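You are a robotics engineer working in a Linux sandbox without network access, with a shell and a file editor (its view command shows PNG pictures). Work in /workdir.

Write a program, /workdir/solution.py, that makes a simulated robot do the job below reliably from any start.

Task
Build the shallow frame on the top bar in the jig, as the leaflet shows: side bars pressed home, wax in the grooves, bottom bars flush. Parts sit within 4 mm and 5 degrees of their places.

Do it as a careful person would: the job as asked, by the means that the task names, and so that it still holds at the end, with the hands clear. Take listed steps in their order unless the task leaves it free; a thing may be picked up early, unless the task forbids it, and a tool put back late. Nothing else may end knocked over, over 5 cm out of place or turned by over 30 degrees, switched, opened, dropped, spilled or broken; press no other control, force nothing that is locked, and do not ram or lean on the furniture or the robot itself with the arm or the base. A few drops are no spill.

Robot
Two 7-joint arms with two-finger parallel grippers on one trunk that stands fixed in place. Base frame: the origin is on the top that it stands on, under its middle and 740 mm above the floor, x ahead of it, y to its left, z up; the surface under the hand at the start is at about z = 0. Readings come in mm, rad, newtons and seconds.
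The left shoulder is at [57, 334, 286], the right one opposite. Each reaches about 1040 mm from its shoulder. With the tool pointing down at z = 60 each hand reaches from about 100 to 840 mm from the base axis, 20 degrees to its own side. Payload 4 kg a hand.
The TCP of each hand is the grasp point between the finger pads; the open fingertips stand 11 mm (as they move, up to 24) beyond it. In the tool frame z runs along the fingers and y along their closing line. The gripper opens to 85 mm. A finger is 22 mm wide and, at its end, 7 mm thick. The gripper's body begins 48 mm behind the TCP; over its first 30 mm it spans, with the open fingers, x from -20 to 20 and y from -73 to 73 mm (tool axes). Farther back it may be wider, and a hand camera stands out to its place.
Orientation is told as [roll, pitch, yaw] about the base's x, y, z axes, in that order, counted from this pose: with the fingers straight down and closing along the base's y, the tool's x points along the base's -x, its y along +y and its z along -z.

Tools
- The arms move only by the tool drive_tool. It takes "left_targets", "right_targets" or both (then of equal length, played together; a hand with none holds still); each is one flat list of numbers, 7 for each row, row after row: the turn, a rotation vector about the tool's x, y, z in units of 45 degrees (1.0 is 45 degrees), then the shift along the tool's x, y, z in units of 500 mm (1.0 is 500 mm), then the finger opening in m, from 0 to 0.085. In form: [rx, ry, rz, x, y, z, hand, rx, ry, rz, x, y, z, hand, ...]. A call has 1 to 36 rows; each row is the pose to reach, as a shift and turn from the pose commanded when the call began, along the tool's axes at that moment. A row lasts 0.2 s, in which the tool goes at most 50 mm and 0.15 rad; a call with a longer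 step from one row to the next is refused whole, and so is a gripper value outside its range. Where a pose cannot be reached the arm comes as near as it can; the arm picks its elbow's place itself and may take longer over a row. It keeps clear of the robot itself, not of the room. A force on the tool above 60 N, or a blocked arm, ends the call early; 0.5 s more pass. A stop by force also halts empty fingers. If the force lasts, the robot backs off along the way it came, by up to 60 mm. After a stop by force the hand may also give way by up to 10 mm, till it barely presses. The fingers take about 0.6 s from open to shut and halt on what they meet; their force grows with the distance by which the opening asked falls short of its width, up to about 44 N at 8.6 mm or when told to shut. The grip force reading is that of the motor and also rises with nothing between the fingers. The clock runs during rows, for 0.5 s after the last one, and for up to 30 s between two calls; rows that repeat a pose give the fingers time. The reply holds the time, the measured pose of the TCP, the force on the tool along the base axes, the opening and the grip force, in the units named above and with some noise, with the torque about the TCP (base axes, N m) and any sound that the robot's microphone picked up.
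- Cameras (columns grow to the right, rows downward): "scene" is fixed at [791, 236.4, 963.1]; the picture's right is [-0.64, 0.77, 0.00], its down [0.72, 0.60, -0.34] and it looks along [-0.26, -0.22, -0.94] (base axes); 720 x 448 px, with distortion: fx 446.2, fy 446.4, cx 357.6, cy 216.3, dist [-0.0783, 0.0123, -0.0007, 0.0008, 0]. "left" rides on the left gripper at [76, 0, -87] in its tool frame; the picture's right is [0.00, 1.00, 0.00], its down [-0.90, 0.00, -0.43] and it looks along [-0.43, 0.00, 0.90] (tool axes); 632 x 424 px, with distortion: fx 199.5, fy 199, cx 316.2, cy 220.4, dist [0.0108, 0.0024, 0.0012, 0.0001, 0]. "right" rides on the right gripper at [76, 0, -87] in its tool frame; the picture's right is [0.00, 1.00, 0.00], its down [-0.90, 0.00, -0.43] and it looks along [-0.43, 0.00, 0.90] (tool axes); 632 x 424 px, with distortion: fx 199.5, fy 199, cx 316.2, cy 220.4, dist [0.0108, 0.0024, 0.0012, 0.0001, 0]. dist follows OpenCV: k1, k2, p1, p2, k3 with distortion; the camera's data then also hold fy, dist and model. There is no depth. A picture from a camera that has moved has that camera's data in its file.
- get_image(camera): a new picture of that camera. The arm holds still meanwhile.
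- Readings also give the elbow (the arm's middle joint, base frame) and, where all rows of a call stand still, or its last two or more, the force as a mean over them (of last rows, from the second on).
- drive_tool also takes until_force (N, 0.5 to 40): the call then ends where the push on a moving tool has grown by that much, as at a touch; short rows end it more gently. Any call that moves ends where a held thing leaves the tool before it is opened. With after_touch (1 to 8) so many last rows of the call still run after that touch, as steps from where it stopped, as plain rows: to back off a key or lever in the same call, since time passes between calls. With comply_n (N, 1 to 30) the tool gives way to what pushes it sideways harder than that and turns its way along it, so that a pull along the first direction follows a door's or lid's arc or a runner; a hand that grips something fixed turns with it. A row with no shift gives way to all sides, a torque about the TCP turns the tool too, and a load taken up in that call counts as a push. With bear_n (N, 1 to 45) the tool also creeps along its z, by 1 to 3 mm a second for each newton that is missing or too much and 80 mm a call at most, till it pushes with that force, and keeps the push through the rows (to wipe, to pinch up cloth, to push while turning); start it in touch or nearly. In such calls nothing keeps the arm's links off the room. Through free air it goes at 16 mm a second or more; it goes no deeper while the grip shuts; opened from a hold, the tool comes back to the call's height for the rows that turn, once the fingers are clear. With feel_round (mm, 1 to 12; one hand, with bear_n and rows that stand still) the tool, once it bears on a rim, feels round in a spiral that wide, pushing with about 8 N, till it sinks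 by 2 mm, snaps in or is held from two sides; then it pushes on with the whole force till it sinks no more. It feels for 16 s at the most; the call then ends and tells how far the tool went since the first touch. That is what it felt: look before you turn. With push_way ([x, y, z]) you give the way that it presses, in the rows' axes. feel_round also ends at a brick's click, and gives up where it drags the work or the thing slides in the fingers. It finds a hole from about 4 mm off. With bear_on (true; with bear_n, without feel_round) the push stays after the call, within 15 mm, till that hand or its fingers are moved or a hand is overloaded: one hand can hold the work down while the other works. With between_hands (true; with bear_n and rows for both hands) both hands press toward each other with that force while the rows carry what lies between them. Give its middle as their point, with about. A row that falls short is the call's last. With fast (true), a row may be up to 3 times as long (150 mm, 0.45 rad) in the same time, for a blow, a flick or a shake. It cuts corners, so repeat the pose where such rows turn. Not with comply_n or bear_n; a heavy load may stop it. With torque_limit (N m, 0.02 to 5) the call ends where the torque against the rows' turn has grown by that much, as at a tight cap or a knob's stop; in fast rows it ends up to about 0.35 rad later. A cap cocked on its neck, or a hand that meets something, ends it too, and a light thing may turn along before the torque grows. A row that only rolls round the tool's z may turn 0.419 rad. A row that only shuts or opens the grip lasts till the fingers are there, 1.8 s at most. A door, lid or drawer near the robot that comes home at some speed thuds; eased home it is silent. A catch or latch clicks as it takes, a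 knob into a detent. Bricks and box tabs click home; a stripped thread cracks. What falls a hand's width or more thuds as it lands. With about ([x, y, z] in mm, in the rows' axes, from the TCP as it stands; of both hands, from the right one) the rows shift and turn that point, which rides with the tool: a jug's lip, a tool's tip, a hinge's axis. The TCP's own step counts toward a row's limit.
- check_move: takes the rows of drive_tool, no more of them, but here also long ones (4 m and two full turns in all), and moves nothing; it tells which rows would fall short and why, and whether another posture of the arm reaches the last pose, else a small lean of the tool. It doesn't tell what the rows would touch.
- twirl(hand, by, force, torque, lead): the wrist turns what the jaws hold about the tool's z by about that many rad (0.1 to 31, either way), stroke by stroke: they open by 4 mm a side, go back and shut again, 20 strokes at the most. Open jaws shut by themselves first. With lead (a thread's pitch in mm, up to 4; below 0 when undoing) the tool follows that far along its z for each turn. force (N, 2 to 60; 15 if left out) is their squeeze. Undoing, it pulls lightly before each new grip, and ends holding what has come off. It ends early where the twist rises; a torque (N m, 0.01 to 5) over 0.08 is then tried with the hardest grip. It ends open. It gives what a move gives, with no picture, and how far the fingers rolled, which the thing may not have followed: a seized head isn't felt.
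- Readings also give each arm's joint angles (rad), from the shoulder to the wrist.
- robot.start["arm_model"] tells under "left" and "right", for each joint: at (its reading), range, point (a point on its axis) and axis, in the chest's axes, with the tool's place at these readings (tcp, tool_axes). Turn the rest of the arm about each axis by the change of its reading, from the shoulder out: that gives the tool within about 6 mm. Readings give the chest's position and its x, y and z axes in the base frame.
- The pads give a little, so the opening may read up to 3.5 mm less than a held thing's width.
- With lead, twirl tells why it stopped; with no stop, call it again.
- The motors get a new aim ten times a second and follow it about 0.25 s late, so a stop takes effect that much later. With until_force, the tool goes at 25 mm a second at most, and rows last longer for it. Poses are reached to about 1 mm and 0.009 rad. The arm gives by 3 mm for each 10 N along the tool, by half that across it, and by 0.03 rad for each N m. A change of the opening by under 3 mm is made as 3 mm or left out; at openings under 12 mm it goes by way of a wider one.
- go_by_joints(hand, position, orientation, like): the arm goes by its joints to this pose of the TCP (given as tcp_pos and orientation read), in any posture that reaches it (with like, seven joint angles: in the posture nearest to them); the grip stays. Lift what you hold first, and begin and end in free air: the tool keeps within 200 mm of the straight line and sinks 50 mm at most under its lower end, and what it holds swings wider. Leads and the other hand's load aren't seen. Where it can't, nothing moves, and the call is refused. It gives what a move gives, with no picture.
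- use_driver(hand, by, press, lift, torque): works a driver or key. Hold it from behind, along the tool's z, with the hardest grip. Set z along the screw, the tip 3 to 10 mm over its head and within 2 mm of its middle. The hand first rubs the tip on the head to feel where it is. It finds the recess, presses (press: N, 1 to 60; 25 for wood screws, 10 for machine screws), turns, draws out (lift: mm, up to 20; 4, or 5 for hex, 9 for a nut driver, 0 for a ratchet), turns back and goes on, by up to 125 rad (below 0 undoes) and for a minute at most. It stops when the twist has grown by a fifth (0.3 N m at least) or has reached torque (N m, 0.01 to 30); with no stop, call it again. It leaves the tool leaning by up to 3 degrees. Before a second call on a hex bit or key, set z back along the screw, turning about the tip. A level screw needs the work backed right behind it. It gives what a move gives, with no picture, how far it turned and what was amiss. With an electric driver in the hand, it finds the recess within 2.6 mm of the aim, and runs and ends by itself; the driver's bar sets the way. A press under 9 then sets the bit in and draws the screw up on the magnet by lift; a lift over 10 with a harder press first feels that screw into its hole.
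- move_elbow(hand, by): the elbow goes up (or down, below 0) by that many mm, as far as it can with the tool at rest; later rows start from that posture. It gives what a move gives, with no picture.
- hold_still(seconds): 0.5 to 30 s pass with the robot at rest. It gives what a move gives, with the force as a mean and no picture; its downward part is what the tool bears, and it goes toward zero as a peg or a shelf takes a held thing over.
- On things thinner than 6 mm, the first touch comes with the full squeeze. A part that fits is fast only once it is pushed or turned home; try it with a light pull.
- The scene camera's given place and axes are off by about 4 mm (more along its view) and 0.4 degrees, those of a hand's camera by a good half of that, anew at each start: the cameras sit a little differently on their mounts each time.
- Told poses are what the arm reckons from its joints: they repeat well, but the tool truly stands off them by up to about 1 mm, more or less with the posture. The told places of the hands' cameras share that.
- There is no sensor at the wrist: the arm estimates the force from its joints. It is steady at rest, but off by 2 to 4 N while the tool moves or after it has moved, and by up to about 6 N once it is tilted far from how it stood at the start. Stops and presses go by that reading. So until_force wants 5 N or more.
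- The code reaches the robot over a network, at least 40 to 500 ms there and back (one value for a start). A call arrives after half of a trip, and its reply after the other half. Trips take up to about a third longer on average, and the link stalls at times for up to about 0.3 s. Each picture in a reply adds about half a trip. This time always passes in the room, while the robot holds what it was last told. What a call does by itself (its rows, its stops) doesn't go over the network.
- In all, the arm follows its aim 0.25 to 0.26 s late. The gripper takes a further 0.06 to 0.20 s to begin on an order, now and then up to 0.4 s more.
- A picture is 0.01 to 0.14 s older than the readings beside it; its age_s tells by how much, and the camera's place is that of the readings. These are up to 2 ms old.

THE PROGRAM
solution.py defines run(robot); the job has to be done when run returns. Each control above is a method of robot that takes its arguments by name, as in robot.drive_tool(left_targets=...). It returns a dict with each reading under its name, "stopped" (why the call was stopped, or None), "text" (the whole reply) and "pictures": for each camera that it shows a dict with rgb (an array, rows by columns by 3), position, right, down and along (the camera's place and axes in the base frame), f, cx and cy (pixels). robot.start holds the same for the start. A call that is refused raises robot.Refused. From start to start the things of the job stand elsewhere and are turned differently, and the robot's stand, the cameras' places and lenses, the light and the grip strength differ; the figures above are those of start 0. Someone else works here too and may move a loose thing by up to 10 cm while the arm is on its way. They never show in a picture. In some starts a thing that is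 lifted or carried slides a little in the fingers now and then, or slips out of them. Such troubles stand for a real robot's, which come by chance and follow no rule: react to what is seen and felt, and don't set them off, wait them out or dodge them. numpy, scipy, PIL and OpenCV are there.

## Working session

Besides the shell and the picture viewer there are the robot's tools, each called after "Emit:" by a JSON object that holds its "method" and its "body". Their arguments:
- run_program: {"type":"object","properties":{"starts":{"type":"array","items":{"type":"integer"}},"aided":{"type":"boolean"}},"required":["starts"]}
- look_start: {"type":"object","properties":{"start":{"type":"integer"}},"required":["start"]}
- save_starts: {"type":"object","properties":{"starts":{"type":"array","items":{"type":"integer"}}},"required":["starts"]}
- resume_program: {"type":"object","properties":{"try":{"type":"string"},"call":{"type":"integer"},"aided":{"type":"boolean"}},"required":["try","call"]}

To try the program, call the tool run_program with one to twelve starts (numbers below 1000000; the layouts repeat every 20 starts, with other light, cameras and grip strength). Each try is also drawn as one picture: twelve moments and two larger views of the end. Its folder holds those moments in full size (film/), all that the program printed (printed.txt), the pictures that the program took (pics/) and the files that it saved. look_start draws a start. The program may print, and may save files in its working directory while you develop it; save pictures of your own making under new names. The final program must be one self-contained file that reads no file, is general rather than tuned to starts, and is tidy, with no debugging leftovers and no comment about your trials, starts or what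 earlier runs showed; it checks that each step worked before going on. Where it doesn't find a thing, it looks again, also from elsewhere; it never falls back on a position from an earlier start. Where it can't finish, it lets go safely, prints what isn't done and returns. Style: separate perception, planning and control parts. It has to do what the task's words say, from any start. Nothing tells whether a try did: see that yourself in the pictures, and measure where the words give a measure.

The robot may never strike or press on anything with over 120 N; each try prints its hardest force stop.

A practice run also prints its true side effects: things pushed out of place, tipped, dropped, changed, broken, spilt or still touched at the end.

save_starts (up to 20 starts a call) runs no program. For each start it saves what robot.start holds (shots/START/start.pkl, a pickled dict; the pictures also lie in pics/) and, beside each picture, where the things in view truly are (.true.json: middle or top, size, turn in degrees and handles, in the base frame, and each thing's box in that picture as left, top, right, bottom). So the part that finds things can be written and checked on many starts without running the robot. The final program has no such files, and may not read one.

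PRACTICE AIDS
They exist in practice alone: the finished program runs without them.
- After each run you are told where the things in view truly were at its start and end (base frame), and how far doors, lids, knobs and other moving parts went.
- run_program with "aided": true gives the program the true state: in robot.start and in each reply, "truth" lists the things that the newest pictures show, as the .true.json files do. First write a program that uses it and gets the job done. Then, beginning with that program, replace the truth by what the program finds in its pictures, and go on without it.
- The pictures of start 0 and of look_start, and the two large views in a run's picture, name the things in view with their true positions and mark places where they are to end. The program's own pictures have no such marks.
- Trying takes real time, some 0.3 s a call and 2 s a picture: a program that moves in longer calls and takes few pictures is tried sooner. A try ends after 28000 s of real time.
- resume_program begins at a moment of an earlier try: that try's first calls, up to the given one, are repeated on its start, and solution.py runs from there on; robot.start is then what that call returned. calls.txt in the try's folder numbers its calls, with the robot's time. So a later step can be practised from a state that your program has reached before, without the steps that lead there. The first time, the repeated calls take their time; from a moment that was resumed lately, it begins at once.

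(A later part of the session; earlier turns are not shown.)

```bash
cd /workdir && cat src/e_plan.py src/f_control.py tail.py x_drop.py res.py ed.py
```

```text
# ======================================================================
# Planning: tool poses for looking, gripping and carrying
# ======================================================================
# The left arm builds; the right one only lends its camera, from the side.

DOWN = np.diag([-1.0, 1.0, -1.0])


def hand(point, yaw=0, tilt=0, lean=0):
    """A tool pose with the fingers down, tilted away from the camera's side and leant toward -y."""
    return Pose(point, turn(Z, yaw) @ turn(Y, -tilt) @ turn(X, -lean) @ DOWN)


# With the wrist flipped like this, every pose of the job lies within the joints' ranges.
WORK_POSTURE = (-0.15, 0.45, -1.33, 1.5, -2.44, -1.46, -1.19)
STRAIGHT_WRIST = hand((600, 170, 480), tilt=60)
SAFE_HEIGHT = 370.0
OVERVIEWS = (hand((400, 100, 380), tilt=15), hand((330, 40, 400), tilt=10), hand((520, 170, 400), tilt=15))

# Places to look from, in the kit's frame.
OBSERVER = hand((-45, -247, 345), lean=-12)
SURVEY = (hand((170, -30, 230), tilt=30), hand((-60, 0, 230)), hand((-200, -10, 230), yaw=-90, tilt=25))
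ABOVE_FRAME = hand((-40, 0, 310))
BAR_SEARCH = (hand((-30, 170, 330)), hand((-30, 50, 330)), hand((60, 110, 380), tilt=10), hand((-130, 110, 380)))
WIDE_SEARCH = (hand((-40, 170, 330), yaw=-90), hand((-170, 40, 330)), hand((-20, -60, 330)),
               hand((60, 60, 300)), hand((100, -40, 280), tilt=15))

# Free space beside the kit, with the hand turned to the middle of its wrist's range.
MIDDLE_HEADING = -65.0
TURNING = hand((-20, 130, 340), yaw=MIDDLE_HEADING)
OVER_ALL = FRAME_TOP + 20


class Grip:
    """How a part is taken: the tool's pose on it, the opening before, and the part's width there.

    A hand may come in askew, leaning or skewed about the part's x; the part turns square as the fingers close.
    A grip that is not direct only serves to lay the part down in the open.
    """

    def __init__(self, pose, opening, width, lean=0, skew=0, cost=0, direct=True):
        self.in_hand, self.width, self.direct = pose.inv, width, direct
        askew = turn(pose.R[0], skew) @ turn(X, lean)
        self.pose = (pose.ahead(FINGERTIP) @ Pose(R=askew)).ahead(-FINGERTIP)
        self.opening = opening + abs(lean) / 6 + abs(skew) * 0.6
        self.cost = cost + abs(lean) * 0.8 + abs(skew) * 0.3


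# Each side bar goes to the other end, so that a quarter turn of the hand lines it up with its neck.
SIDE_GRIPS = {NEAR: Grip(hand((0, 0, 110), tilt=25), 50, SIDE_WIDTH),
              FAR: Grip(hand((0, 0, 118), yaw=-90, tilt=35), 30, SIDE_THICKNESS)}
WAX_GRIP = Grip(hand((0, 0, WAX_HEIGHT - 22)), 20, WAX_THICKNESS)
BAR_GRIP = Grip(hand((0, 0, BAR_WIDTH / 2 + FINGERTIP - 6.5)), 18, BAR_WIDTH)
LEANS = (0, -12, 12, -24, 24, -33, 33)


def side_bar_tool(flat, yaw, tilt, along, depth):
    """A tool pose across the flat of a side bar or on its two faces, from deep (0) to shallow (2)."""
    lead = ((13.5, 7.5, 3.2) if flat else (16, 8, -3))[depth]
    tips = (lead - FINGER_WIDTH / 2 * abs(np.cos(np.radians(tilt))), 0, along)
    return Pose(R=turn(Z, yaw if flat else -90)) @ hand(tips, tilt=tilt).ahead(-FINGERTIP)


def side_bar_grips(end):
    """All grips on a side bar that lies astray and is meant for this end."""
    grips = []
    for flat, tilt, depth, lean in itertools.product((True, False), (25, 35, 45, 55), (0, 1, 2), LEANS):
        width = SIDE_WIDTH if flat else SIDE_THICKNESS
        pose = side_bar_tool(flat, 90 * end - 90, tilt, 102, depth)
        grips.append(Grip(pose, width + 14, width, lean, cost=abs(tilt - 35) / 10 + 2 * depth))
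    for flat, tilt, along, depth in itertools.product((True, False), range(45, 136, 15), (25, 75, 100, 120), (1, 2)):
        width = SIDE_THICKNESS if not flat else SIDE_WIDTH if along > 60 else FORK_WIDTH
        pose, cost = side_bar_tool(flat, 0, tilt, along, depth), 8 + abs(tilt - 90) / 10 + abs(along - 75) / 25
        askew = [(lean, 0) for lean in LEANS] + [(0, -30), (0, 30)] * flat
        grips += [Grip(pose @ Pose(R=turn(Z, roll)), width + 14, width, lean, skew, cost + 2 * depth, direct=False)
                  for roll in (0, 180) for lean, skew in askew]
    return grips


def wax_grips():
    return [Grip(WAX_GRIP.pose.moved((along, 0, rise)), 24, WAX_THICKNESS, lean, cost=abs(along) / 10 + rise / 5)
            for along, rise, lean in itertools.product((0, -40, 40), (0, 18), LEANS)]


def bottom_bar_grips():
    return [Grip(BAR_GRIP.pose.moved((along, 0, rise)), 16, BAR_WIDTH, lean, cost=abs(along) / 20 + 3 * rise)
            for along, rise, lean in itertools.product(np.arange(-100, 101, 25), (0, 2), LEANS)]


def ranked_grips(part, grips, obstacles):
    """The pairs of a place and a grip on the part for which the hand has room, best first."""
    obstacles = obstacles[np.linalg.norm(obstacles - part.pose(part.middle), axis=1) < 330]
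    rooms = {opening: hand_room(opening) for opening in {grip.opening for grip in grips}}
    options = []
    for place, grip in itertools.product(part.alike(), grips):
        grasp, room = place @ grip.pose, rooms[grip.opening]
        if grasp.R[2, 2] < -0.5 and grasp(room.corners)[..., 2].min() > -0.3:
            clearance = room.clearance(grasp.inv(obstacles), 5)
            if clearance > 0.5:
                twist = abs(heading(grasp) - MIDDLE_HEADING)
                options.append((grip.cost - 2 * clearance + twist / 90, place, grip))
    return [option[1:] for option in sorted(options, key=lambda option: option[0])]


def heading(pose):
    """The yaw of a tool pose once it is straightened, counted within the wrist's range."""
    upright = Rotation.align_vectors([-Z], [pose.R[:, 2]])[0].as_matrix() @ pose.R
    return (turn_vector(upright @ DOWN)[2] - MIDDLE_HEADING + 180) % 360 + MIDDLE_HEADING - 180


def turning_route(kit, start, goal):
    """Tool poses from one high pose to another, with the hand turning about in free space."""
    first, last = heading(start), heading(goal)
    return [hand(kit(TURNING.p), yaw) for yaw in np.linspace(first, last, int(abs(last - first) / 95) + 2)] + [goal]


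def approach_route(grasp):
    """Tool poses from over all that stands on the table to a little before a grasp."""
    before = grasp.ahead(-70)
    return [before.moved(max(OVER_ALL + 55 - before.p[2], 0) * Z), before]


def lifted(tool, part, in_hand):
    """The tool pose, straight above, at which the held part is over all that stands on the table."""
    return tool.moved(max(OVER_ALL - (tool @ in_hand)(part.corners)[:, 2].min(), 0) * Z)


def laying_poses(kit, part, in_hand, obstacles):
    """Tool poses that lay the held bar on the table, as level as the hand allows, the freest stretch first.

    A side bar gets its head pointed away from the jig, from where it is easy to take.
    """
    length, room = in_hand.R @ part.length_axis, hand_room(50)
    tool = hand((0, 0, 0), tilt=np.clip(-np.degrees(np.arctan(length[2] / length[0])), -50, 30))
    if part.blocks is SIDE_BLOCKS:
        tool = Pose(R=turn(Z, 80 if tool.R[0] @ length > 0 else -100)) @ tool
    floor = min(tool(room.corners)[..., 2].min(), (tool @ in_hand)(part.corners)[:, 2].min())
    tool = tool.moved(-np.append((tool @ in_hand)(part.middle)[:2], floor))
    poses = [kit @ tool.moved((x, y, 0)) for y in (190, 210, 230) for x in (-60, -130, 10, -200, 80)]
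    return sorted(poses, key=lambda pose: -min(room.clearance(pose.inv(obstacles), 25),
                                               part.shape.clearance((pose @ in_hand).inv(obstacles), 25)))


# Places of a held part, in the kit's frame, where both cameras see it against a dark ground.
SIDE_HOVERS = {end: NECKS[end].moved((0, 24, 38)) for end in NECKS}
WAX_HOVER = Pose((-20, -38, FRAME_TOP + 22))
BAR_HOVER = Pose((-20, 60, FRAME_TOP + 26))

KNUCKLE_REACH, KNUCKLE_HEIGHT, KNUCKLE_GAP = 66.0, 84.0, 7.0
CLEAR_OF_FRAME = KNUCKLE_REACH + KNUCKLE_GAP


def shown_side_bar(end, in_hand):
    """The hover of a side bar; one that its own hand's camera sees edge on turns its face to the other."""
    edge_on = abs(in_hand.R[1, 0]) > 0.7
    return SIDE_HOVERS[end] @ Pose(R=turn(Z, 40 * end * edge_on))


def side_bar_route(source):
    """Places of a side bar from over its holder, along the open side of the jig, to the other end."""
    start, hover = HOLDERS[source].moved(78 * Z), SIDE_HOVERS[-source].moved(34 * Z)
    return [start, start.moved((64 - start.p[1]) * Y), hover.moved((64 - hover.p[1]) * Y), hover]


def rake_poses(bar):
    """Leaning tool poses that straddle a bottom bar beside the frame and draw it out (kit's frame)."""
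    along = np.copysign(50, bar.p[0]) - bar.p[0]
    top = bar((along, 0, BAR_WIDTH / 2))
    leans = np.arange(0, 31)
    room = top[1] + KNUCKLE_HEIGHT * np.sin(np.radians(leans)) - KNUCKLE_REACH * np.cos(np.radians(leans))
    lean = np.interp(KNUCKLE_GAP + 2, room, leans)
    straddle = hand(top - BAR_WIDTH / 2 * Z, yaw=turn_vector(bar.R)[2], lean=lean).ahead(4 - FINGERTIP)
    drawn = hand((straddle.p[0], straddle.p[1] + CLEAR_OF_FRAME + 11 - top[1], straddle.p[2]), lean=lean)
    return straddle, drawn


def fingertips_at(point, end):
    """Tool pose whose lowest fingertip corners are at a point near one end of the frame."""
    pose = hand((0, 0, 0), tilt=20 if end == FAR else 0)
    return pose.moved(point - pose((11 if end == FAR else 0, 0, FINGERTIP)))


# ======================================================================
# Control: arms and cameras
# ======================================================================

ROW_SHIFT, ROW_TURN, MAX_ROWS = 45.0, 7.5, 36


class Failure(Exception):
    """Something did not go as planned."""


class Arm:
    """One arm: its last readings, the pose it was last told, and the moves made of rows."""

    def __init__(self, robot, side):
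        self.robot, self.side = robot, side
        self._read(robot.start)
        self.aim, self.gap = self.pose, min(self.opening, 85.0)

    def _read(self, reply):
        angles = reply[self.side + "_orientation"]
        self.pose = Pose(reply[self.side + "_tcp_pos"], Rotation.from_euler("xyz", angles).as_matrix() @ DOWN)
        self.force = np.array(reply[self.side + "_contact_force"], float)
        self.moment = np.array(reply[self.side + "_moment"], float)
        self.opening = reply[self.side + "_grip_width"]
        self.snapped = "snap" in reply.get("text", "")

    def _targets(self, poses):
        rows = []
        for pose in poses:
            step = self.aim.inv @ pose
            rows += [*(turn_vector(step.R) / 45), *(step.p / 500), self.gap / 1000]
        return {self.side + "_targets": [float(value) for value in rows]}

    def can_reach(self, poses):
        return "every row is in reach" in self.robot.check_move(**self._targets(poses))["text"]

    def _drive(self, poses, **options):
        """Plays poses as rows; gives the reason if the call was cut short."""
        reply = self.robot.drive_tool(**self._targets(poses), **options)
        self._read(reply)
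        stopped = reply["stopped"] or ("out of reach" in reply["text"] and "the pose is out of reach") or None
        if not stopped:
            self.aim = poses[-1]
        elif "row's line" in stopped:
            way = poses[-1].p - self.aim.p
            self.aim = between(self.aim, poses[-1], np.clip((self.pose.p - self.aim.p) @ way / (way @ way), 0, 1))
        else:
            self.aim = self.pose
        if stopped and "left the tool" in stopped:
            raise Failure("a part slipped from the fingers")
        return stopped

    def _rows(self, waypoints, step):
        poses, start = [], self.aim
        for goal in waypoints:
            way = start.inv @ goal
            count = int(max(np.linalg.norm(way.p) / step, np.linalg.norm(turn_vector(way.R)) / ROW_TURN)) + 1
            poses += [between(start, goal, (i + 1) / count) for i in range(count)]
            start = goal
        return poses

    def go(self, *waypoints, step=ROW_SHIFT):
        """Moves through free air. A part that leaves the fingers ends the move."""
        poses = self._rows(waypoints, step)
        for first in range(0, len(poses), MAX_ROWS):
            stopped = self._drive(poses[first:first + MAX_ROWS])
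            if stopped:
                raise Failure("the %s arm was stopped: %s" % (self.side, stopped))

    def feel(self, goal, force=6, step=4):
        """Moves slowly toward a pose; tells whether it met something on the way."""
        return bool(self._drive(self._rows([goal], step)[:MAX_ROWS], until_force=force))

    def press(self, limit):
        """Pushes down in small steps, without straying sideways, till something snaps or the limit is reached."""
        start, rest, drift, aim = self.pose.p, self.force, np.zeros(3), self.aim
        for _ in range(22):
            aim = aim.moved(drift - 3 * Z)
            stopped = self._drive([aim, aim])
            push, way = self.force - rest, self.pose.p - start
            if self.snapped or stopped or push[2] > limit or abs(way).max() > 4:
                break
            stray = (way - 0.2 * push) * (1, 1, 0)
            aim, drift = aim.moved(-0.7 * stray), drift - 0.3 * stray
        snapped = self.snapped
        self._drive(self._rows([Pose(self.pose.p, self.aim.R)], ROW_SHIFT))
        return snapped or self.snapped

    def set_gap(self, gap):
        self.gap = gap
        self._drive([self.aim] * 2)

    def rise(self, height):
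        """Goes straight up to this height, or as near to it as the arm reaches."""
        if self.aim.p[2] < height:
            self._drive(self._rows([Pose((*self.aim.p[:2], height), self.aim.R)], ROW_SHIFT))

    def take_posture(self, pose, joints):
        """Goes to a pose in the posture nearest to these joint angles; tells whether there was a way."""
        angles = Rotation.from_matrix(pose.R @ DOWN).as_euler("xyz")
        try:
            self._read(self.robot.go_by_joints(hand=self.side, position=pose.p.tolist(),
                                               orientation=angles.tolist(), like=list(joints)))
        except self.robot.Refused:
            return False
        self.aim = pose
        return True

    def raise_elbow(self, by):
        self._read(self.robot.move_elbow(hand=self.side, by=by))


class Cameras:
    """Takes views, and keeps for each hand's camera how it really sits on its mount."""

    SLACK = {"left": (0.5,) * 3 + (0.03,) * 3, "right": (0.1,) * 3 + (0.01,) * 3}

    def __init__(self, robot, arms):
        self.robot, self.arms = robot, arms
        self.mounts = {name: Estimate(Pose(), (2, 2, 2, 0.3, 0.3, 0.3)) for name in self.SLACK}

    def fix_mounts(self):
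        self.mounts = {name: Estimate(mount.pose) for name, mount in self.mounts.items()}

    def look(self, name="left"):
        picture = self.robot.get_image(camera=name)["pictures"][name]
        grippers = [Estimate(arm.pose, shape=gripper_shape(arm.opening)) for arm in self.arms]
        return View(picture, self.mounts[name], grippers, self.SLACK[name])

    def look_both(self):
        return [self.look("left"), self.look("right")]


# ---------------- dev tail
import pickle as _pk, time as _tm, functools as _ft
np.set_printoptions(precision=1,suppress=True,linewidth=170)
VERB=VERBOSE_
class _Rec:
    def __init__(s,r): s.r=r; s.start=r.start; s.Refused=r.Refused; s.state=r.start; s.truth=r.start.get('truth'); s.n=0; s.calls=0; s.tag=''; s.slip=None; s.log=open('log.txt','w')
    def say(s,*a,v=1):
        t=' '.join(str(x) for x in ('%.0f#%d'%(s.state['time'],s.calls),)+a); s.log.write(t+'\n'); s.log.flush()
        if v<=VERB: print(t)
    def __getattr__(s,name):
        def f(**kw):
            d=getattr(s.r,name)(**kw); s.calls+=1
            if 'truth' in d: s.truth=d['truth']
            if name=='get_image':
                s.n+=1; _pk.dump(dict(pictures=d['pictures'],state={k:v for k,v in s.state.items() if k not in('pictures','arm_model')},truth=s.truth,tag=s.tag),open('%03d_%s_%s.pkl'%(s.n,s.tag,kw['camera']),'wb'))
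            elif name=='check_move': s.say('    check',d['text'][:150],v=3)
            else:
                s.state=d
                ex=[l for l in d['text'].split('\n') if not l.startswith(('time:','left_','right_','chest','left joints allow','right joints allow','stops so far','every row','left hand would fall short')) and 'as much as was asked' not in l]
                if ex: s.say('>>',' | '.join(ex)[:200],v=2 if ex==['heard: snap'] or name=='move_elbow' else 0)
                if s.slip: s.say('   landed',[(t['centre'],t['yaw'],t['tilt'],t['foot_top_z']) for t in s.truth or [] if s.slip in t['name']],v=0); s.slip=None
                if 'left the tool' in d['text']: s.slip=s.job.held.name.split()[0] if s.job.held else 'xx'
                s.say('   ',name,d['left_tcp_pos'],np.degrees(d['left_orientation']),'f',d['left_contact_force'],'m',d['left_moment'],'w',d['left_grip_width'],'TOUCH' if d['stopped'] else '',s.tr_near(np.array(d['left_tcp_pos'])) if s.job.held else '',v=0 if 'left the tool' in d['text'] else 3)
            return d
        return f
    def tr_near(s,p,name=None):
        name=name or s.job.held.name.split()[0]
        c=[t for t in s.truth or [] if name in t['name']]
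        if not c: return ''
        t=min(c,key=lambda t:np.linalg.norm(np.array(t['centre'])-p)); return '%s y%s t%s z%s'%(t['centre'],t['yaw'],t['tilt'],t['foot_top_z'])
def _wrap(cls,name,fmt=None,v=2,tag=False,vbad=None):
    f=getattr(cls,name)
    @_ft.wraps(f)
    def g(*a,**k):
        if tag: old=REC.tag; REC.tag=name
        t=_tm.process_time()
        try: r=f(*a,**k)
        except Exception as e:
            raise
        finally:
            if tag: REC.tag=old
        REC.say(name,'->',r if isinstance(r,(bool,np.bool_)) else '',fmt(r,*a) if fmt else '',v=vbad if vbad is not None and isinstance(r,(bool,np.bool_)) and not r else v); return r
    setattr(cls,name,g)
_bf=best_fit
def best_fit(views,guesses,scenery):
    b=_bf(views,guesses,scenery); REC.sup=b.support; return b
def _pp(p): return '%s %s'%(p.p.round(1),str(turn_vector(p.R).round(2).tolist()))
_CEN={'side bar':70,'wax sheet':62,'bottom bar':0}
def _part(part,sc):
    c=part.pose([0,0,_CEN[part.name]]); return '%s sup %.2f centre %s rel %s | %s'%(part.name,REC.sup,c,_pp(sc.frame.inv@part.pose),REC.tr_near(c,part.name.split()[0]))
_fit=fit
def fit(views,things,*a,**k):
    _fit(views,things,*a,**k); REC.sups=np.round([t.support for t in things],2).tolist()
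_wrap(Scene,'survey',lambda r,s,v:'%s %s'%(_pp(s.kit),REC.sups),vbad=0)
_wrap(Scene,'locate_frame',lambda r,s,v:_pp(s.kit.inv@s.frame)+' sup %s'%REC.sups,vbad=0)
_wrap(Scene,'locate',lambda r,s,v,p,*a:_part(p,s),v=3)
_wrap(Scene,'locate_held',lambda r,s,v,p,*a:_part(p,s),vbad=0)
_wrap(Scene,'locate_anywhere',lambda r,s,v,p,*a:_part(p,s),v=1,vbad=0)
_wrap(Scene,'locate_about',lambda r,s,v,p,*a:_part(p,s),v=2)
_wrap(Scene,'find_bottom_bars',lambda r,s,v:[_pp(s.kit.inv@b.pose) for b in r])
_wrap(Arm,'press',vbad=0)
for _n in ('prepare','take_standing','measure_held','look_around','fetch'): _wrap(Handler,_n,tag=True,v=3)
_wrap(Handler,'take',lambda r,j,p,*a:'%s w %s'%(p.name,j.arm.opening),vbad=0)
def _cg(r,h,p,g):
    G=r[0]@r[1].pose; return 'cost %.1f direct %s w %s heading %.0f down %.2f tcp %s'%(r[1].cost,r[1].direct,r[1].width,heading(G),G.R[2,2],h.scene.kit.inv(G.p))
_wrap(Handler,'choose_grip',_cg,v=0); _wrap(Handler,'put_down',v=0)
_wrap(SideBarStep,'enter_neck',lambda r,j,*a:a,tag=True,vbad=0)
_wrap(WaxStep,'enter_grooves',lambda r,j,*a:a,tag=True,vbad=0)
_wrap(WaxStep,'ease',v=0)
_wrap(SideBarStep,'seated',lambda r,j:_part(j.part,j.scene),tag=True,vbad=0)
_wrap(WaxStep,'home',lambda r,j:_part(j.part,j.scene),tag=True,vbad=0)
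_wrap(BottomBarStep,'finish',lambda r,j:_part(j.part,j.scene),tag=True)
_wrap(BottomBarStep,'pick',tag=True,v=3)
_wrap(SideBarStep,'press_prongs',v=0); _wrap(BottomBarStep,'centre_end',lambda r,j,s,*a:a,v=0); _wrap(BottomBarStep,'rake_out',v=2)
_fi=Failure.__init__
def _finit(s,*a): _fi(s,*a); REC.say('FAIL',*a,v=0)
Failure.__init__=_finit
_ji=Handler.__init__
def _init(s,r): REC.job=s; s.held=None; _ji(s,r)
Handler.__init__=_init
_run=run
def run(robot):
    global REC; REC=_Rec(robot); _run(REC)

# ---- dev: deliberate drops
import zlib as _zl
DROP={'plan':None}
_drv=Arm._drive
def _drive(s,poses,**o):
    j=REC.job; P=DROP['plan']
    if s.side=='left' and j.held is not None and P and not o:
        if DROP.get('part') is not j.held: DROP['part']=j.held; DROP['dist']=0
        key=[k for k in P if {'s1':j.scene.side_bars[NEAR],'s2':j.scene.side_bars[FAR],'w':j.scene.wax}.get(k,j.held if k[0]=='b' and len(j.scene.fitted)==2+int(k[1]) else None) is j.held]
        if key:
            prev=s.aim
            for i,p in enumerate(poses):
                DROP['dist']+=np.linalg.norm(p.p-prev.p); prev=p
                if DROP['dist']>P[key[0]]:
                    del P[key[0]]
                    rows=[]; seq=(list(poses)+[poses[-1]]*3)[:i+3]
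                    for k,pose in enumerate(seq):
                        st=s.aim.inv@pose; rows+=[*(turn_vector(st.R)/45),*(st.p/500),(s.gap if k<=i else s.opening+7)/1000]
                    s._read(s.robot.drive_tool(left_targets=[float(v) for v in rows])); s.aim=seq[-1]
                    REC.say('DROP',key[0],'%.0f'%DROP['dist'],j.scene.kit.inv((p@j.in_hand).p),v=0); REC.slip=j.held.name.split()[0]
                    _drv(s,[s.aim]*5)
                    if s.opening<0.5: raise Failure('a part slipped from the fingers')
                    REC.say('caught again',v=0); return _drv(s,poses[i+3:] or poses[-1:])
    return _drv(s,poses,**o)
Arm._drive=_drive
LEN={'s1':680,'s2':680,'w':240,'b1':320,'b2':320}
LO={'w':100,'b1':200,'b2':200}
def _plan(robot,kinds):
    r=np.random.default_rng(_zl.crc32(np.asarray(robot.start['pictures']['scene']['rgb']).tobytes()))
    ks=kinds[r.integers(len(kinds))]
    DROP['plan']={k:r.uniform(LO.get(k,25),LEN[k]) for k in ks.split()}
_run2=run
def run(robot):
    _plan(robot,KINDS); _run2(robot)
import sys,glob,re,pickle,numpy as np
for d in sorted(glob.glob('runs/%s_*'%sys.argv[1]),key=lambda s:int(s.split('start')[1])):
    L=open(d+'/log.txt').read().split('\n')
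    print('==',d,L[-2].split()[0])
    for l in L:
        if re.search(sys.argv[2],l): print('  ',l[:int(sys.argv[3]) if len(sys.argv)>3 else 190])
def sub(f,a,b):
    f='/workdir/'+f; s=open(f).read(); assert s.count(a)==1,(f,s.count(a),a[:80]); open(f,'w').write(s.replace(a,b))
def cut(f,a,z,b):
    """replace from the start of a up to (not including) z"""
    f='/workdir/'+f; s=open(f).read(); assert s.count(a)==1,(f,s.count(a),a); i=s.index(a); j=s.index(z,i+1) if z else len(s); open(f,'w').write(s[:i]+b+s[j:])
```

```bash
cd /workdir && sed -n 12,50p src/d_find.py; grep -n "WAX_HOVER\|class WaxStep" -A0 src_v2/*.py; sed -n '/^class WaxStep/,/^class BottomBarStep/p' src_v2/g_job.py; ls runs | tail -50
```

```text
def overhead_map(view, height, known=()):
    """Log brightness of a level plane as if seen from above; NaN where known things hide it."""
    coarse = np.stack(np.meshgrid(*(np.arange(2.5, size, 6) for size in view.size)), -1)
    hidden = (view.render(coarse, known)[2] >= 0).astype(np.uint8)
    hidden = cv2.resize(hidden, None, fx=6, fy=6, interpolation=cv2.INTER_NEAREST)
    brightness = np.log(view.rgb[..., 1:].mean(2, dtype=np.float32) + 5)
    rows, columns = np.minimum(hidden.shape, brightness.shape)
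    brightness[:rows, :columns][hidden[:rows, :columns] > 0] = np.nan
    points = np.stack(np.meshgrid(MAP_X, MAP_Y, [height]), -1)[:, :, 0]
    return cv2.remap(brightness, view.project(points).astype(np.float32), None, cv2.INTER_LINEAR,
                     borderMode=cv2.BORDER_CONSTANT, borderValue=np.nan)


def find_strips(overhead, length, width, yaws, count):
    """The level poses, best first, at which a strip of this size is paler than both its flanks."""
    size = overhead.shape[::-1]
    core, flank = max(int(width / MAP_STEP) - 2, 1) | 1, int(width / 2 / MAP_STEP) + 4
    found = []
    for yaw in yaws:
        warp = cv2.getRotationMatrix2D((size[0] / 2, size[1] / 2), yaw, 1)
        turned = cv2.warpAffine(overhead, warp, size, borderValue=np.nan)
        middle = cv2.filter2D(turned, -1, np.full((core, 1), 1 / core))
        ridge = middle - np.fmax(np.roll(turned, flank, 0), np.roll(turned, -flank, 0))
        ridge = np.nan_to_num(np.clip(ridge / RIDGE_CAP, -0.3, 1), nan=0.3)
        score = cv2.blur(ridge, (int(length / MAP_STEP), 3), borderType=cv2.BORDER_CONSTANT)
        for _ in range(count):
            row, column = np.unravel_index(score.argmax(), score.shape)
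            at = cv2.invertAffineTransform(warp) @ (column, row, 1) * MAP_STEP + (MAP_X[0], MAP_Y[0])
            found.append((score[row, column], Pose((*at, 0), turn(Z, yaw))))
            score[max(row - flank, 0):row + flank] = 0
    strips = []
    for score, pose in sorted(found, key=lambda entry: -entry[0]):
        if score > 0.5 and all(abs(other.inv(pose.p)[1]) > width + 4 for other in strips):
            strips.append(pose)
    return strips[:count]


def resting_pose(pose, supports):
    """How a bottom bar that lies along this pose's x comes to rest on the table and the supports."""
src_v2/e_plan.py:44:WAX_HOVER = Pose((-20, 24, FRAME_TOP + 22))
src_v2/e_plan.py:45:WAX_ROUTE = (RACK.moved(197 * Z), WAX_HOVER.moved(29 * Z))
--
src_v2/g_job.py:220:        self.measure_held(WAX_HOVER)
029_start112
029_start114
029_start118
030_start120
030_start121
030_start122
030_start123
030_start124
030_start125
030_start126
030_start127
030_start129
030_start132
030_start134
030_start138
031_start12
031_start18
031_start2
031_start3
031_start31
031_start34
032_start40
032_start41
032_start42
032_start43
032_start44
032_start45
032_start46
032_start47
032_start48
032_start49
032_start52
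032_start54
033_start0
033_start12
034_start1
034_start12
034_start18
034_start23
034_start3
034_start34
034_start38
034_start44
035_start40
035_start42
035_start43
035_start45
035_start49
035_start52
035_start54
```

```bash
cd /workdir && sed -n 200,262p src_v2/g_job.py; for d in runs/031_* runs/032_* runs/035_*; do grep -c "enter_grooves -> False" $d/log.txt | tr '\n' ' '; echo $d; done
```

```text
        wax = self.scene.wax
        self.take_standing(wax, self.scene.kit.R, WAX_GRIP)
        self.carry(self.taken_from.moved(35 * Z), step=15)
        self.carry(*(self.scene.kit @ place for place in WAX_ROUTE))
        if not any(self.enter_grooves(nudge) for nudge in GROOVE_NUDGES):
            raise Failure("the wax does not go into the grooves")
        for height in (115, WAX_RELEASE):
            if self.arm.feel(self.tool_for(self.scene.frame @ Pose(height * Z)), force=5, step=4):
                self.arm.go(self.arm.aim.moved(4 * Z))
                break
        for _ in range(5):
            self.let_go(12, 70)
            if self.wax_home():
                self.scene.join(wax, WAX_PLACE)
                return
            self.ease_wax()
        raise Failure("the wax is not home")

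    def enter_grooves(self, nudge):
        """Lowers the sheet's corners into the mouths of the grooves and sees whether both went in."""
        self.measure_held(WAX_HOVER)
        mouth = self.scene.frame @ Pose((*nudge, FRAME_TOP))
        self.line_up(mouth @ Pose(16 * Z))
        touched = self.arm.feel(self.tool_at(mouth(-13 * Z)), force=5)
        views, wax = self.cameras.look_both(), self.held
        wax.pose = self.arm.pose @ self.in_hand
        if not touched and self.scene.locate_frame(views) and self.scene.locate_held(views, wax, self.arm.pose):
            corners = self.scene.error(wax, Pose(FRAME_TOP * Z), WAX_CORNERS)
            if corners[:, 2].max() < -10.5 and abs(corners[:, 1]).max() < 2.5:
                self.in_hand = self.arm.pose.inv @ wax.pose
                return True
        self.arm.go(self.arm.aim.moved(40 * Z), step=15)
        return False

    def ease_wax(self):
        """Takes hold of a sheet that hangs askew in the grooves, and sets it level so that it can slide on."""
        wax = self.scene.wax
        height = (self.scene.frame.inv @ wax.pose)(WAX_CORNERS)[:, 2].max()
        self.arm.gap = WAX_GRIP.opening
        if not self.take(wax, wax.pose, WAX_GRIP):
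            raise Failure("the wax could not be taken again")
        self.carry(self.scene.frame @ Pose((height + 3) * Z), step=3)

    def wax_home(self):
        self.arm.go(self.scene.kit @ ABOVE_FRAME)
        views, wax = self.cameras.look_both(), self.scene.wax
        heights = np.r_[WAX_HOME, np.arange(WAX_HOME + 6, FRAME_TOP, 6)]
        guesses = [self.scene.frame @ Pose(height * Z) for height in heights]
        if not (self.scene.locate_frame(views) and self.scene.locate(views, wax, guesses, (0.7, 0.3, 3, 0.1, 0.7, 0.05))):
            raise Failure("the wax is not seen in the frame")
        return abs(self.scene.error(wax, WAX_PLACE, WAX_CORNERS)).max() < 2.5

    # ---- Bottom bars

    def fit_bottom_bar(self, side):
        for _ in range(8):
            bar = self.take_bottom_bar()
            try:
                self.place_bottom_bar(side)
            except Slipped:
                self.held = None
                self.arm.set_gap(BAR_GRIP.opening)
                self.arm.rise(240)
0 runs/031_start12
0 runs/031_start18
0 runs/031_start2
2 runs/031_start3
0 runs/031_start31
0 runs/031_start34
0 runs/032_start40
1 runs/032_start41
0 runs/032_start42
0 runs/032_start43
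0 runs/032_start44
0 runs/032_start45
0 runs/032_start46
0 runs/032_start47
0 runs/032_start48
0 runs/032_start49
0 runs/032_start52
0 runs/032_start54
0 runs/035_start40
5 runs/035_start42
1 runs/035_start43
0 runs/035_start45
1 runs/035_start49
0 runs/035_start52
0 runs/035_start54
```

```bash
cd /workdir && for d in runs/035_start42; do awk '/measure_held/ && !a {a=1} /wax/ {w=1} w' $d/log.txt | grep -n "" | sed -n 1,75p | cut -c1-260; done
```

```text
1:102#71 locate -> True wax sheet sup 0.92 centre [579.3 -36.   69.8] rel [  0.5 -66.7   8.2] [1.48, -0.06, 0.12] | [580.0, -37.0, 70.0] y180.0 t1 z[8.0, 132.0]
2:104#72     drive_tool [579.4, -37.5, 158.1] [-0.1  0.1  0. ] f [0.2, -0.8, 1.1] m [-0.03, 0.14, 0.11] w 20.0  
3:106#73     drive_tool [579.3, -36.6, 109.3] [0.  0.1 0. ] f [-0.4, -2.0, 0.7] m [0.16, 0.06, 0.05] w 20.0  
4:108#74     drive_tool [579.4, -36.1, 109.6] [0.2 0.1 0. ] f [-1.2, 0.0, 0.0] m [0.24, -0.13, 0.05] w 2.0  
5:108#74 take -> True wax sheet w 2.0
6:109#75     drive_tool [578.4, -37.7, 144.5] [-0.1  0.2 -0.1] f [-0.7, 0.0, 0.0] m [-0.04, -0.02, -0.06] w 2.0  [579.0, -38.0, 105.0] y180.0 t0 z[43.0, 167.0]
7:109#75 take_standing ->  
8:110#76     drive_tool [578.4, -37.0, 277.3] [-0.1  0.2  0. ] f [-0.3, -1.0, -0.4] m [0.05, 0.09, 0.03] w 2.0  [579.0, -37.0, 232.0] y180.0 t0 z[169.0, 294.0]
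9:111#77 >> heard: thud
10:111#77     drive_tool [558.9, -5.4, 278.1] [-0.3  0.  -0.1] f [0.0, -0.8, 0.5] m [-0.04, 0.02, -0.11] w 10.0  [553.0, 6.0, 62.0] y180.0 t8 z[0.0, 123.0]
11:111#77 DROP w 205 [-20. -38. 176.]
12:113#78    landed [([553.0, 7.0, 61.0], 180.0, 9, [0.0, 123.0])]
13:113#78     drive_tool [558.9, -5.5, 278.0] [-0.2  0.  -0.1] f [0.0, -0.8, 0.4] m [-0.05, 0.01, -0.11] w 0.0  [553.0, 7.0, 61.0] y180.0 t9 z[0.0, 123.0]
14:113#78 FAIL a part slipped from the fingers
15:114#79     drive_tool [558.9, -5.5, 278.0] [-0.2  0.  -0.1] f [0.0, -0.8, 0.4] m [-0.06, 0.01, -0.09] w 14.0  
16:115#80     drive_tool [559.1, -5.2, 299.2] [-0.3  0.1 -0.1] f [-1.5, 0.0, 0.8] m [-0.1, -0.1, 0.17] w 14.0  
17:117#81     drive_tool [559.4, 162.1, 339.8] [-0.2  0.  -0.1] f [-1.3, 0.0, -0.1] m [-0.12, -0.09, 0.05] w 0.0  
18:121#82     drive_tool [559.4, 162.6, 340.0] [ -0.2  -0.1 -89.7] f [-0.9, 0.1, 1.7] m [-0.04, -0.03, 0.05] w 0.0  
19:122#83     drive_tool [539.3, 202.1, 329.7] [  0.   -0.1 -90.1] f [0.7, -1.4, 0.8] m [0.12, 0.08, 0.04] w 0.0  
20:123#84     drive_tool [539.4, 202.1, 329.5] [ -0.1   0.  -90.1] f [0.9, -1.7, 0.8] m [0.17, 0.11, 0.03] w 0.0  
21:126#86     drive_tool [408.6, 73.1, 329.9] [ 0.2 -0.2  0.3] f [0.5, -2.0, 1.2] m [0.17, 0.1, 0.12] w 0.0  
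22:128#88     drive_tool [559.5, -27.7, 329.5] [0.2 0.1 0.1] f [-0.4, -0.2, 0.5] m [-0.12, 0.07, 0.0] w 0.0  
23:129#90     drive_tool [638.7, 92.1, 299.0] [-0.1  0.   0. ] f [-1.3, 0.0, -0.1] m [-0.32, -0.12, 0.15] w 0.0  
24:131#92     drive_tool [679.6, -7.0, 279.9] [  0.  -14.9   0.1] f [-0.8, -1.0, 1.9] m [-0.1, 0.05, 0.02] w 0.0  
25:131#94 locate -> True bottom bar sup 0.94 centre [580.8  68.6  15.6] rel [ 1.6 36.1 15.5] [-0.23, -0.61, -0.13] | [582.0, 68.0, 18.0] y179.0 t0 z[14.0, 22.0]
26:131#94 locate -> True bottom bar sup 0.86 centre [580.6  69.2  17.5] rel [ 1.4 36.6 17.4] [-0.23, -0.12, -0.11] | [582.0, 68.0, 18.0] y179.0 t0 z[14.0, 22.0]
27:131#94 locate -> True bottom bar sup 0.94 centre [533.8 153.2   9.3] rel [-45.7 120.4   9. ] [-0.55, 2.31, 15.8] | [534.0, 153.0, 14.0] y-165.0 t11 z[0.0, 27.0]
28:131#94 locate -> True bottom bar sup 0.87 centre [532.8 153.4  13.2] rel [-46.7 120.7  12.8] [-0.64, 3.07, 15.79] | [534.0, 153.0, 14.0] y-165.0 t11 z[0.0, 27.0]
29:131#94 locate -> False bottom bar sup 0.37 centre [530.9 103.9   0. ] rel [-48.4  71.1  -0.2] [-0.23, 0.03, -0.81] | [534.0, 153.0, 14.0] y-165.0 t11 z[0.0, 27.0]
30:131#94 locate -> False bottom bar sup 0.62 centre [568.  -4.   0.] rel [-11.  -36.6   0.2] [-0.23, 0.04, 0.19] | [582.0, 68.0, 18.0] y179.0 t0 z[14.0, 22.0]
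31:131#94 locate -> True bottom bar sup 0.94 centre [580.1  66.8  13.6] rel [ 0.9 34.3 13.6] [-0.23, 0.11, -0.51] | [582.0, 68.0, 18.0] y179.0 t0 z[14.0, 22.0]
32:131#94 locate -> True bottom bar sup 0.92 centre [580.4  68.2  17.6] rel [ 1.1 35.6 17.6] [-0.23, -0.02, -0.04] | [582.0, 68.0, 18.0] y179.0 t0 z[14.0, 22.0]
33:131#94 find_bottom_bars ->  ['[ 1.3 36.9 17.5] [-0.0, -0.16, -0.25]', '[-46.5 121.1  13.2] [-0.41, 3.0, 15.65]']
34:131#94 look_around ->  
35:131#94 locate -> True wax sheet sup 0.92 centre [552.8   7.3  61.2] rel [-26.5 -34.9   0.2] [-9.04, 0.26, -0.11] | [553.0, 7.0, 61.0] y180.0 t9 z[0.0, 123.0]
36:131#94 locate_about -> True wax sheet sup 0.92 centre [552.8   7.3  61.2] rel [-26.5 -34.9   0.2] [-9.04, 0.26, -0.11] | [553.0, 7.0, 61.0] y180.0 t9 z[0.0, 123.0]
37:131#94 locate_anywhere -> True wax sheet sup 0.92 centre [552.8   7.3  61.2] rel [-26.5 -34.9   0.2] [-9.04, 0.26, -0.11] | [553.0, 7.0, 61.0] y180.0 t9 z[0.0, 123.0]
38:131#94 locate -> True bottom bar sup 0.94 centre [580.8  68.6  15.6] rel [ 1.6 36.1 15.5] [-0.23, -0.61, -0.13] | [582.0, 68.0, 18.0] y179.0 t0 z[14.0, 22.0]
39:131#94 locate -> True bottom bar sup 0.86 centre [580.6  69.2  17.5] rel [ 1.4 36.6 17.4] [-0.23, -0.12, -0.11] | [582.0, 68.0, 18.0] y179.0 t0 z[14.0, 22.0]
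40:131#94 locate -> True bottom bar sup 0.94 centre [533.8 153.2   9.3] rel [-45.7 120.4   9. ] [-0.55, 2.31, 15.8] | [534.0, 153.0, 14.0] y-165.0 t11 z[0.0, 27.0]
41:131#94 locate -> True bottom bar sup 0.87 centre [532.8 153.4  13.2] rel [-46.7 120.7  12.8] [-0.64, 3.07, 15.79] | [534.0, 153.0, 14.0] y-165.0 t11 z[0.0, 27.0]
42:131#94 locate -> False bottom bar sup 0.37 centre [530.9 103.9   0. ] rel [-48.4  71.1  -0.2] [-0.23, 0.03, -0.81] | [534.0, 153.0, 14.0] y-165.0 t11 z[0.0, 27.0]
43:131#94 locate -> True bottom bar sup 0.94 centre [580.1  66.8  13.6] rel [ 0.9 34.3 13.6] [-0.23, 0.11, -0.51] | [582.0, 68.0, 18.0] y179.0 t0 z[14.0, 22.0]
44:131#94 locate -> True bottom bar sup 0.92 centre [580.4  68.2  17.6] rel [ 1.1 35.6 17.6] [-0.23, -0.02, -0.04] | [582.0, 68.0, 18.0] y179.0 t0 z[14.0, 22.0]
45:131#94 find_bottom_bars ->  ['[ 1.3 36.9 17.5] [-0.0, -0.16, -0.25]', '[-46.5 121.1  13.2] [-0.41, 3.0, 15.65]']
46:139#95     drive_tool [559.0, 162.7, 339.8] [-0.3 -0.1  0. ] f [-1.2, -0.6, -0.7] m [0.08, -0.14, 0.04] w 0.0  
47:142#96     drive_tool [559.0, 163.0, 339.0] [ -0.1   0.  -65.1] f [-0.1, -0.6, 0.6] m [0.0, 0.08, 0.02] w 0.0  
48:142#97     check every row is in reach
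49:142#97 choose_grip ->  cost 0.0 direct True w 2.0 heading -0 down -0.99 tcp [-26.3 -18.8 100.7]
50:144#98     drive_tool [559.0, 162.6, 339.4] [ 0.1  0.1 -0.3] f [-1.7, -0.2, 0.3] m [-0.05, -0.04, 0.02] w 24.0  
51:146#99     drive_tool [553.2, 25.2, 229.8] [-8.7  0.1 -0.4] f [-0.1, -0.8, 1.6] m [0.15, 0.02, 0.08] w 24.0  
52:148#100     drive_tool [553.3, 25.5, 169.2] [-8.6  0.1 -0.4] f [-1.9, 0.2, 1.8] m [-0.07, -0.25, 0.21] w 24.0  
53:148#101 locate -> True wax sheet sup 0.87 centre [552.7   7.4  60.9] rel [-26.5 -34.9  -0.1] [-9.12, 0.2, -0.19] | [553.0, 7.0, 61.0] y180.0 t9 z[0.0, 123.0]
54:148#101 locate_about -> True wax sheet sup 0.87 centre [552.7   7.4  60.9] rel [-26.5 -34.9  -0.1] [-9.12, 0.2, -0.19] | [553.0, 7.0, 61.0] y180.0 t9 z[0.0, 123.0]
55:151#102     drive_tool [552.8, 21.2, 146.7] [-8.6  0.1 -0.4] f [1.8, -0.2, 1.7] m [0.0, 0.33, 0.14] w 24.0  
56:153#103     drive_tool [553.1, 14.1, 99.8] [-8.6  0.1 -0.4] f [-0.7, 0.1, 1.7] m [-0.1, -0.02, 0.28] w 24.0  
57:154#104     drive_tool [553.1, 14.1, 99.9] [-9.2  0.  -0.3] f [-0.7, -0.4, 0.7] m [-0.01, -0.06, 0.22] w 2.0  
58:154#104 take -> True wax sheet w 2.0
59:156#105     drive_tool [552.7, 14.0, 119.9] [-9.1  0.  -0.4] f [-1.2, -0.3, -0.3] m [0.09, -0.17, 0.02] w 2.0  [553.0, 8.0, 81.0] y180.0 t9 z[20.0, 143.0]
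60:157#106     drive_tool [552.3, 13.7, 275.3] [-9.1  0.1 -0.4] f [-0.7, -0.1, 0.0] m [-0.01, -0.05, 0.12] w 2.0  [552.0, 8.0, 237.0] y180.0 t9 z[175.0, 298.0]
61:157#106 fetch -> True 
62:158#107     drive_tool [559.3, 163.6, 339.8] [-0.3  0.2 -0.4] f [-0.3, 0.1, -0.2] m [-0.1, -0.05, 0.05] w 2.0  [559.0, 163.0, 301.0] y180.0 t0 z[239.0, 363.0]
63:160#108     drive_tool [559.7, -4.6, 312.6] [ 0.  -0.1  0.2] f [-1.1, -0.7, 0.6] m [0.07, -0.13, -0.01] w 2.0  [560.0, -4.0, 274.0] y-180.0 t0 z[211.0, 336.0]
64:162#109     drive_tool [559.4, -6.0, 278.2] [ 0.  -0.1  0.2] f [-0.4, -1.6, -0.9] m [0.12, -0.05, 0.0] w 2.0  [560.0, -6.0, 239.0] y-180.0 t0 z[177.0, 301.0]
65:162#111 locate_frame -> True [ 0.5 -0.  -0. ] [-0.08, 0.03, -0.11] sup [0.83]
66:162#111 locate -> True wax sheet sup 0.93 centre [559.8  -5.3 239.1] rel [-20.  -37.8 177. ] [0.13, -0.04, 0.3] | [560.0, -6.0, 239.0] y-180.0 t0 z[177.0, 301.0]
67:162#111 locate_held -> True wax sheet sup 0.93 centre [559.8  -5.3 239.1] rel [-20.  -37.8 177. ] [0.13, -0.04, 0.3] | [560.0, -6.0, 239.0] y-180.0 t0 z[177.0, 301.0]
68:162#111 measure_held ->  
69:164#112     drive_tool [558.6, -5.8, 276.9] [ 0.  -0.1  0.2] f [-0.4, -1.1, 0.0] m [0.09, 0.03, 0.12] w 2.0  [559.0, -6.0, 238.0] y-180.0 t0 z[175.0, 300.0]
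70:165#113     drive_tool [578.9, 31.3, 270.8] [ 0.  -0.1  0.1] f [0.3, -1.2, 0.2] m [0.05, 0.16, 0.01] w 2.0  [579.0, 31.0, 232.0] y-180.0 t0 z[169.0, 294.0]
71:166#114     drive_tool [579.5, 32.2, 270.6] [0.  0.  0.1] f [-1.6, 0.5, 0.8] m [-0.01, -0.33, 0.07] w 2.0  [580.0, 32.0, 232.0] y-180.0 t0 z[169.0, 294.0]
72:167#115     drive_tool [579.2, 31.5, 271.7] [-0.1  0.   0. ] f [-0.4, 0.5, -0.6] m [-0.23, 0.04, 0.1] w 2.0  [580.0, 32.0, 233.0] y-180.0 t0 z[170.0, 295.0]
73:169#116     drive_tool [580.0, 32.4, 243.7] [-0.1  0.6  0.1] f [1.3, 0.0, 2.6] m [-0.18, 0.4, 0.18] w 2.0  [580.0, 32.0, 205.0] y-180.0 t1 z[139.0, 270.0]
74:169#118 locate_frame -> True [-0.6  0.5 -0.1] [-0.01, 0.05, -0.03] sup [0.88]
75:169#118 locate -> True wax sheet sup 0.94 centre [578.9  35.  202.8] rel [ -1.    1.5 140.9] [-0.8, 0.96, -0.25] | [580.0, 32.0, 205.0] y-180.0 t1 z[139.0, 270.0]
```

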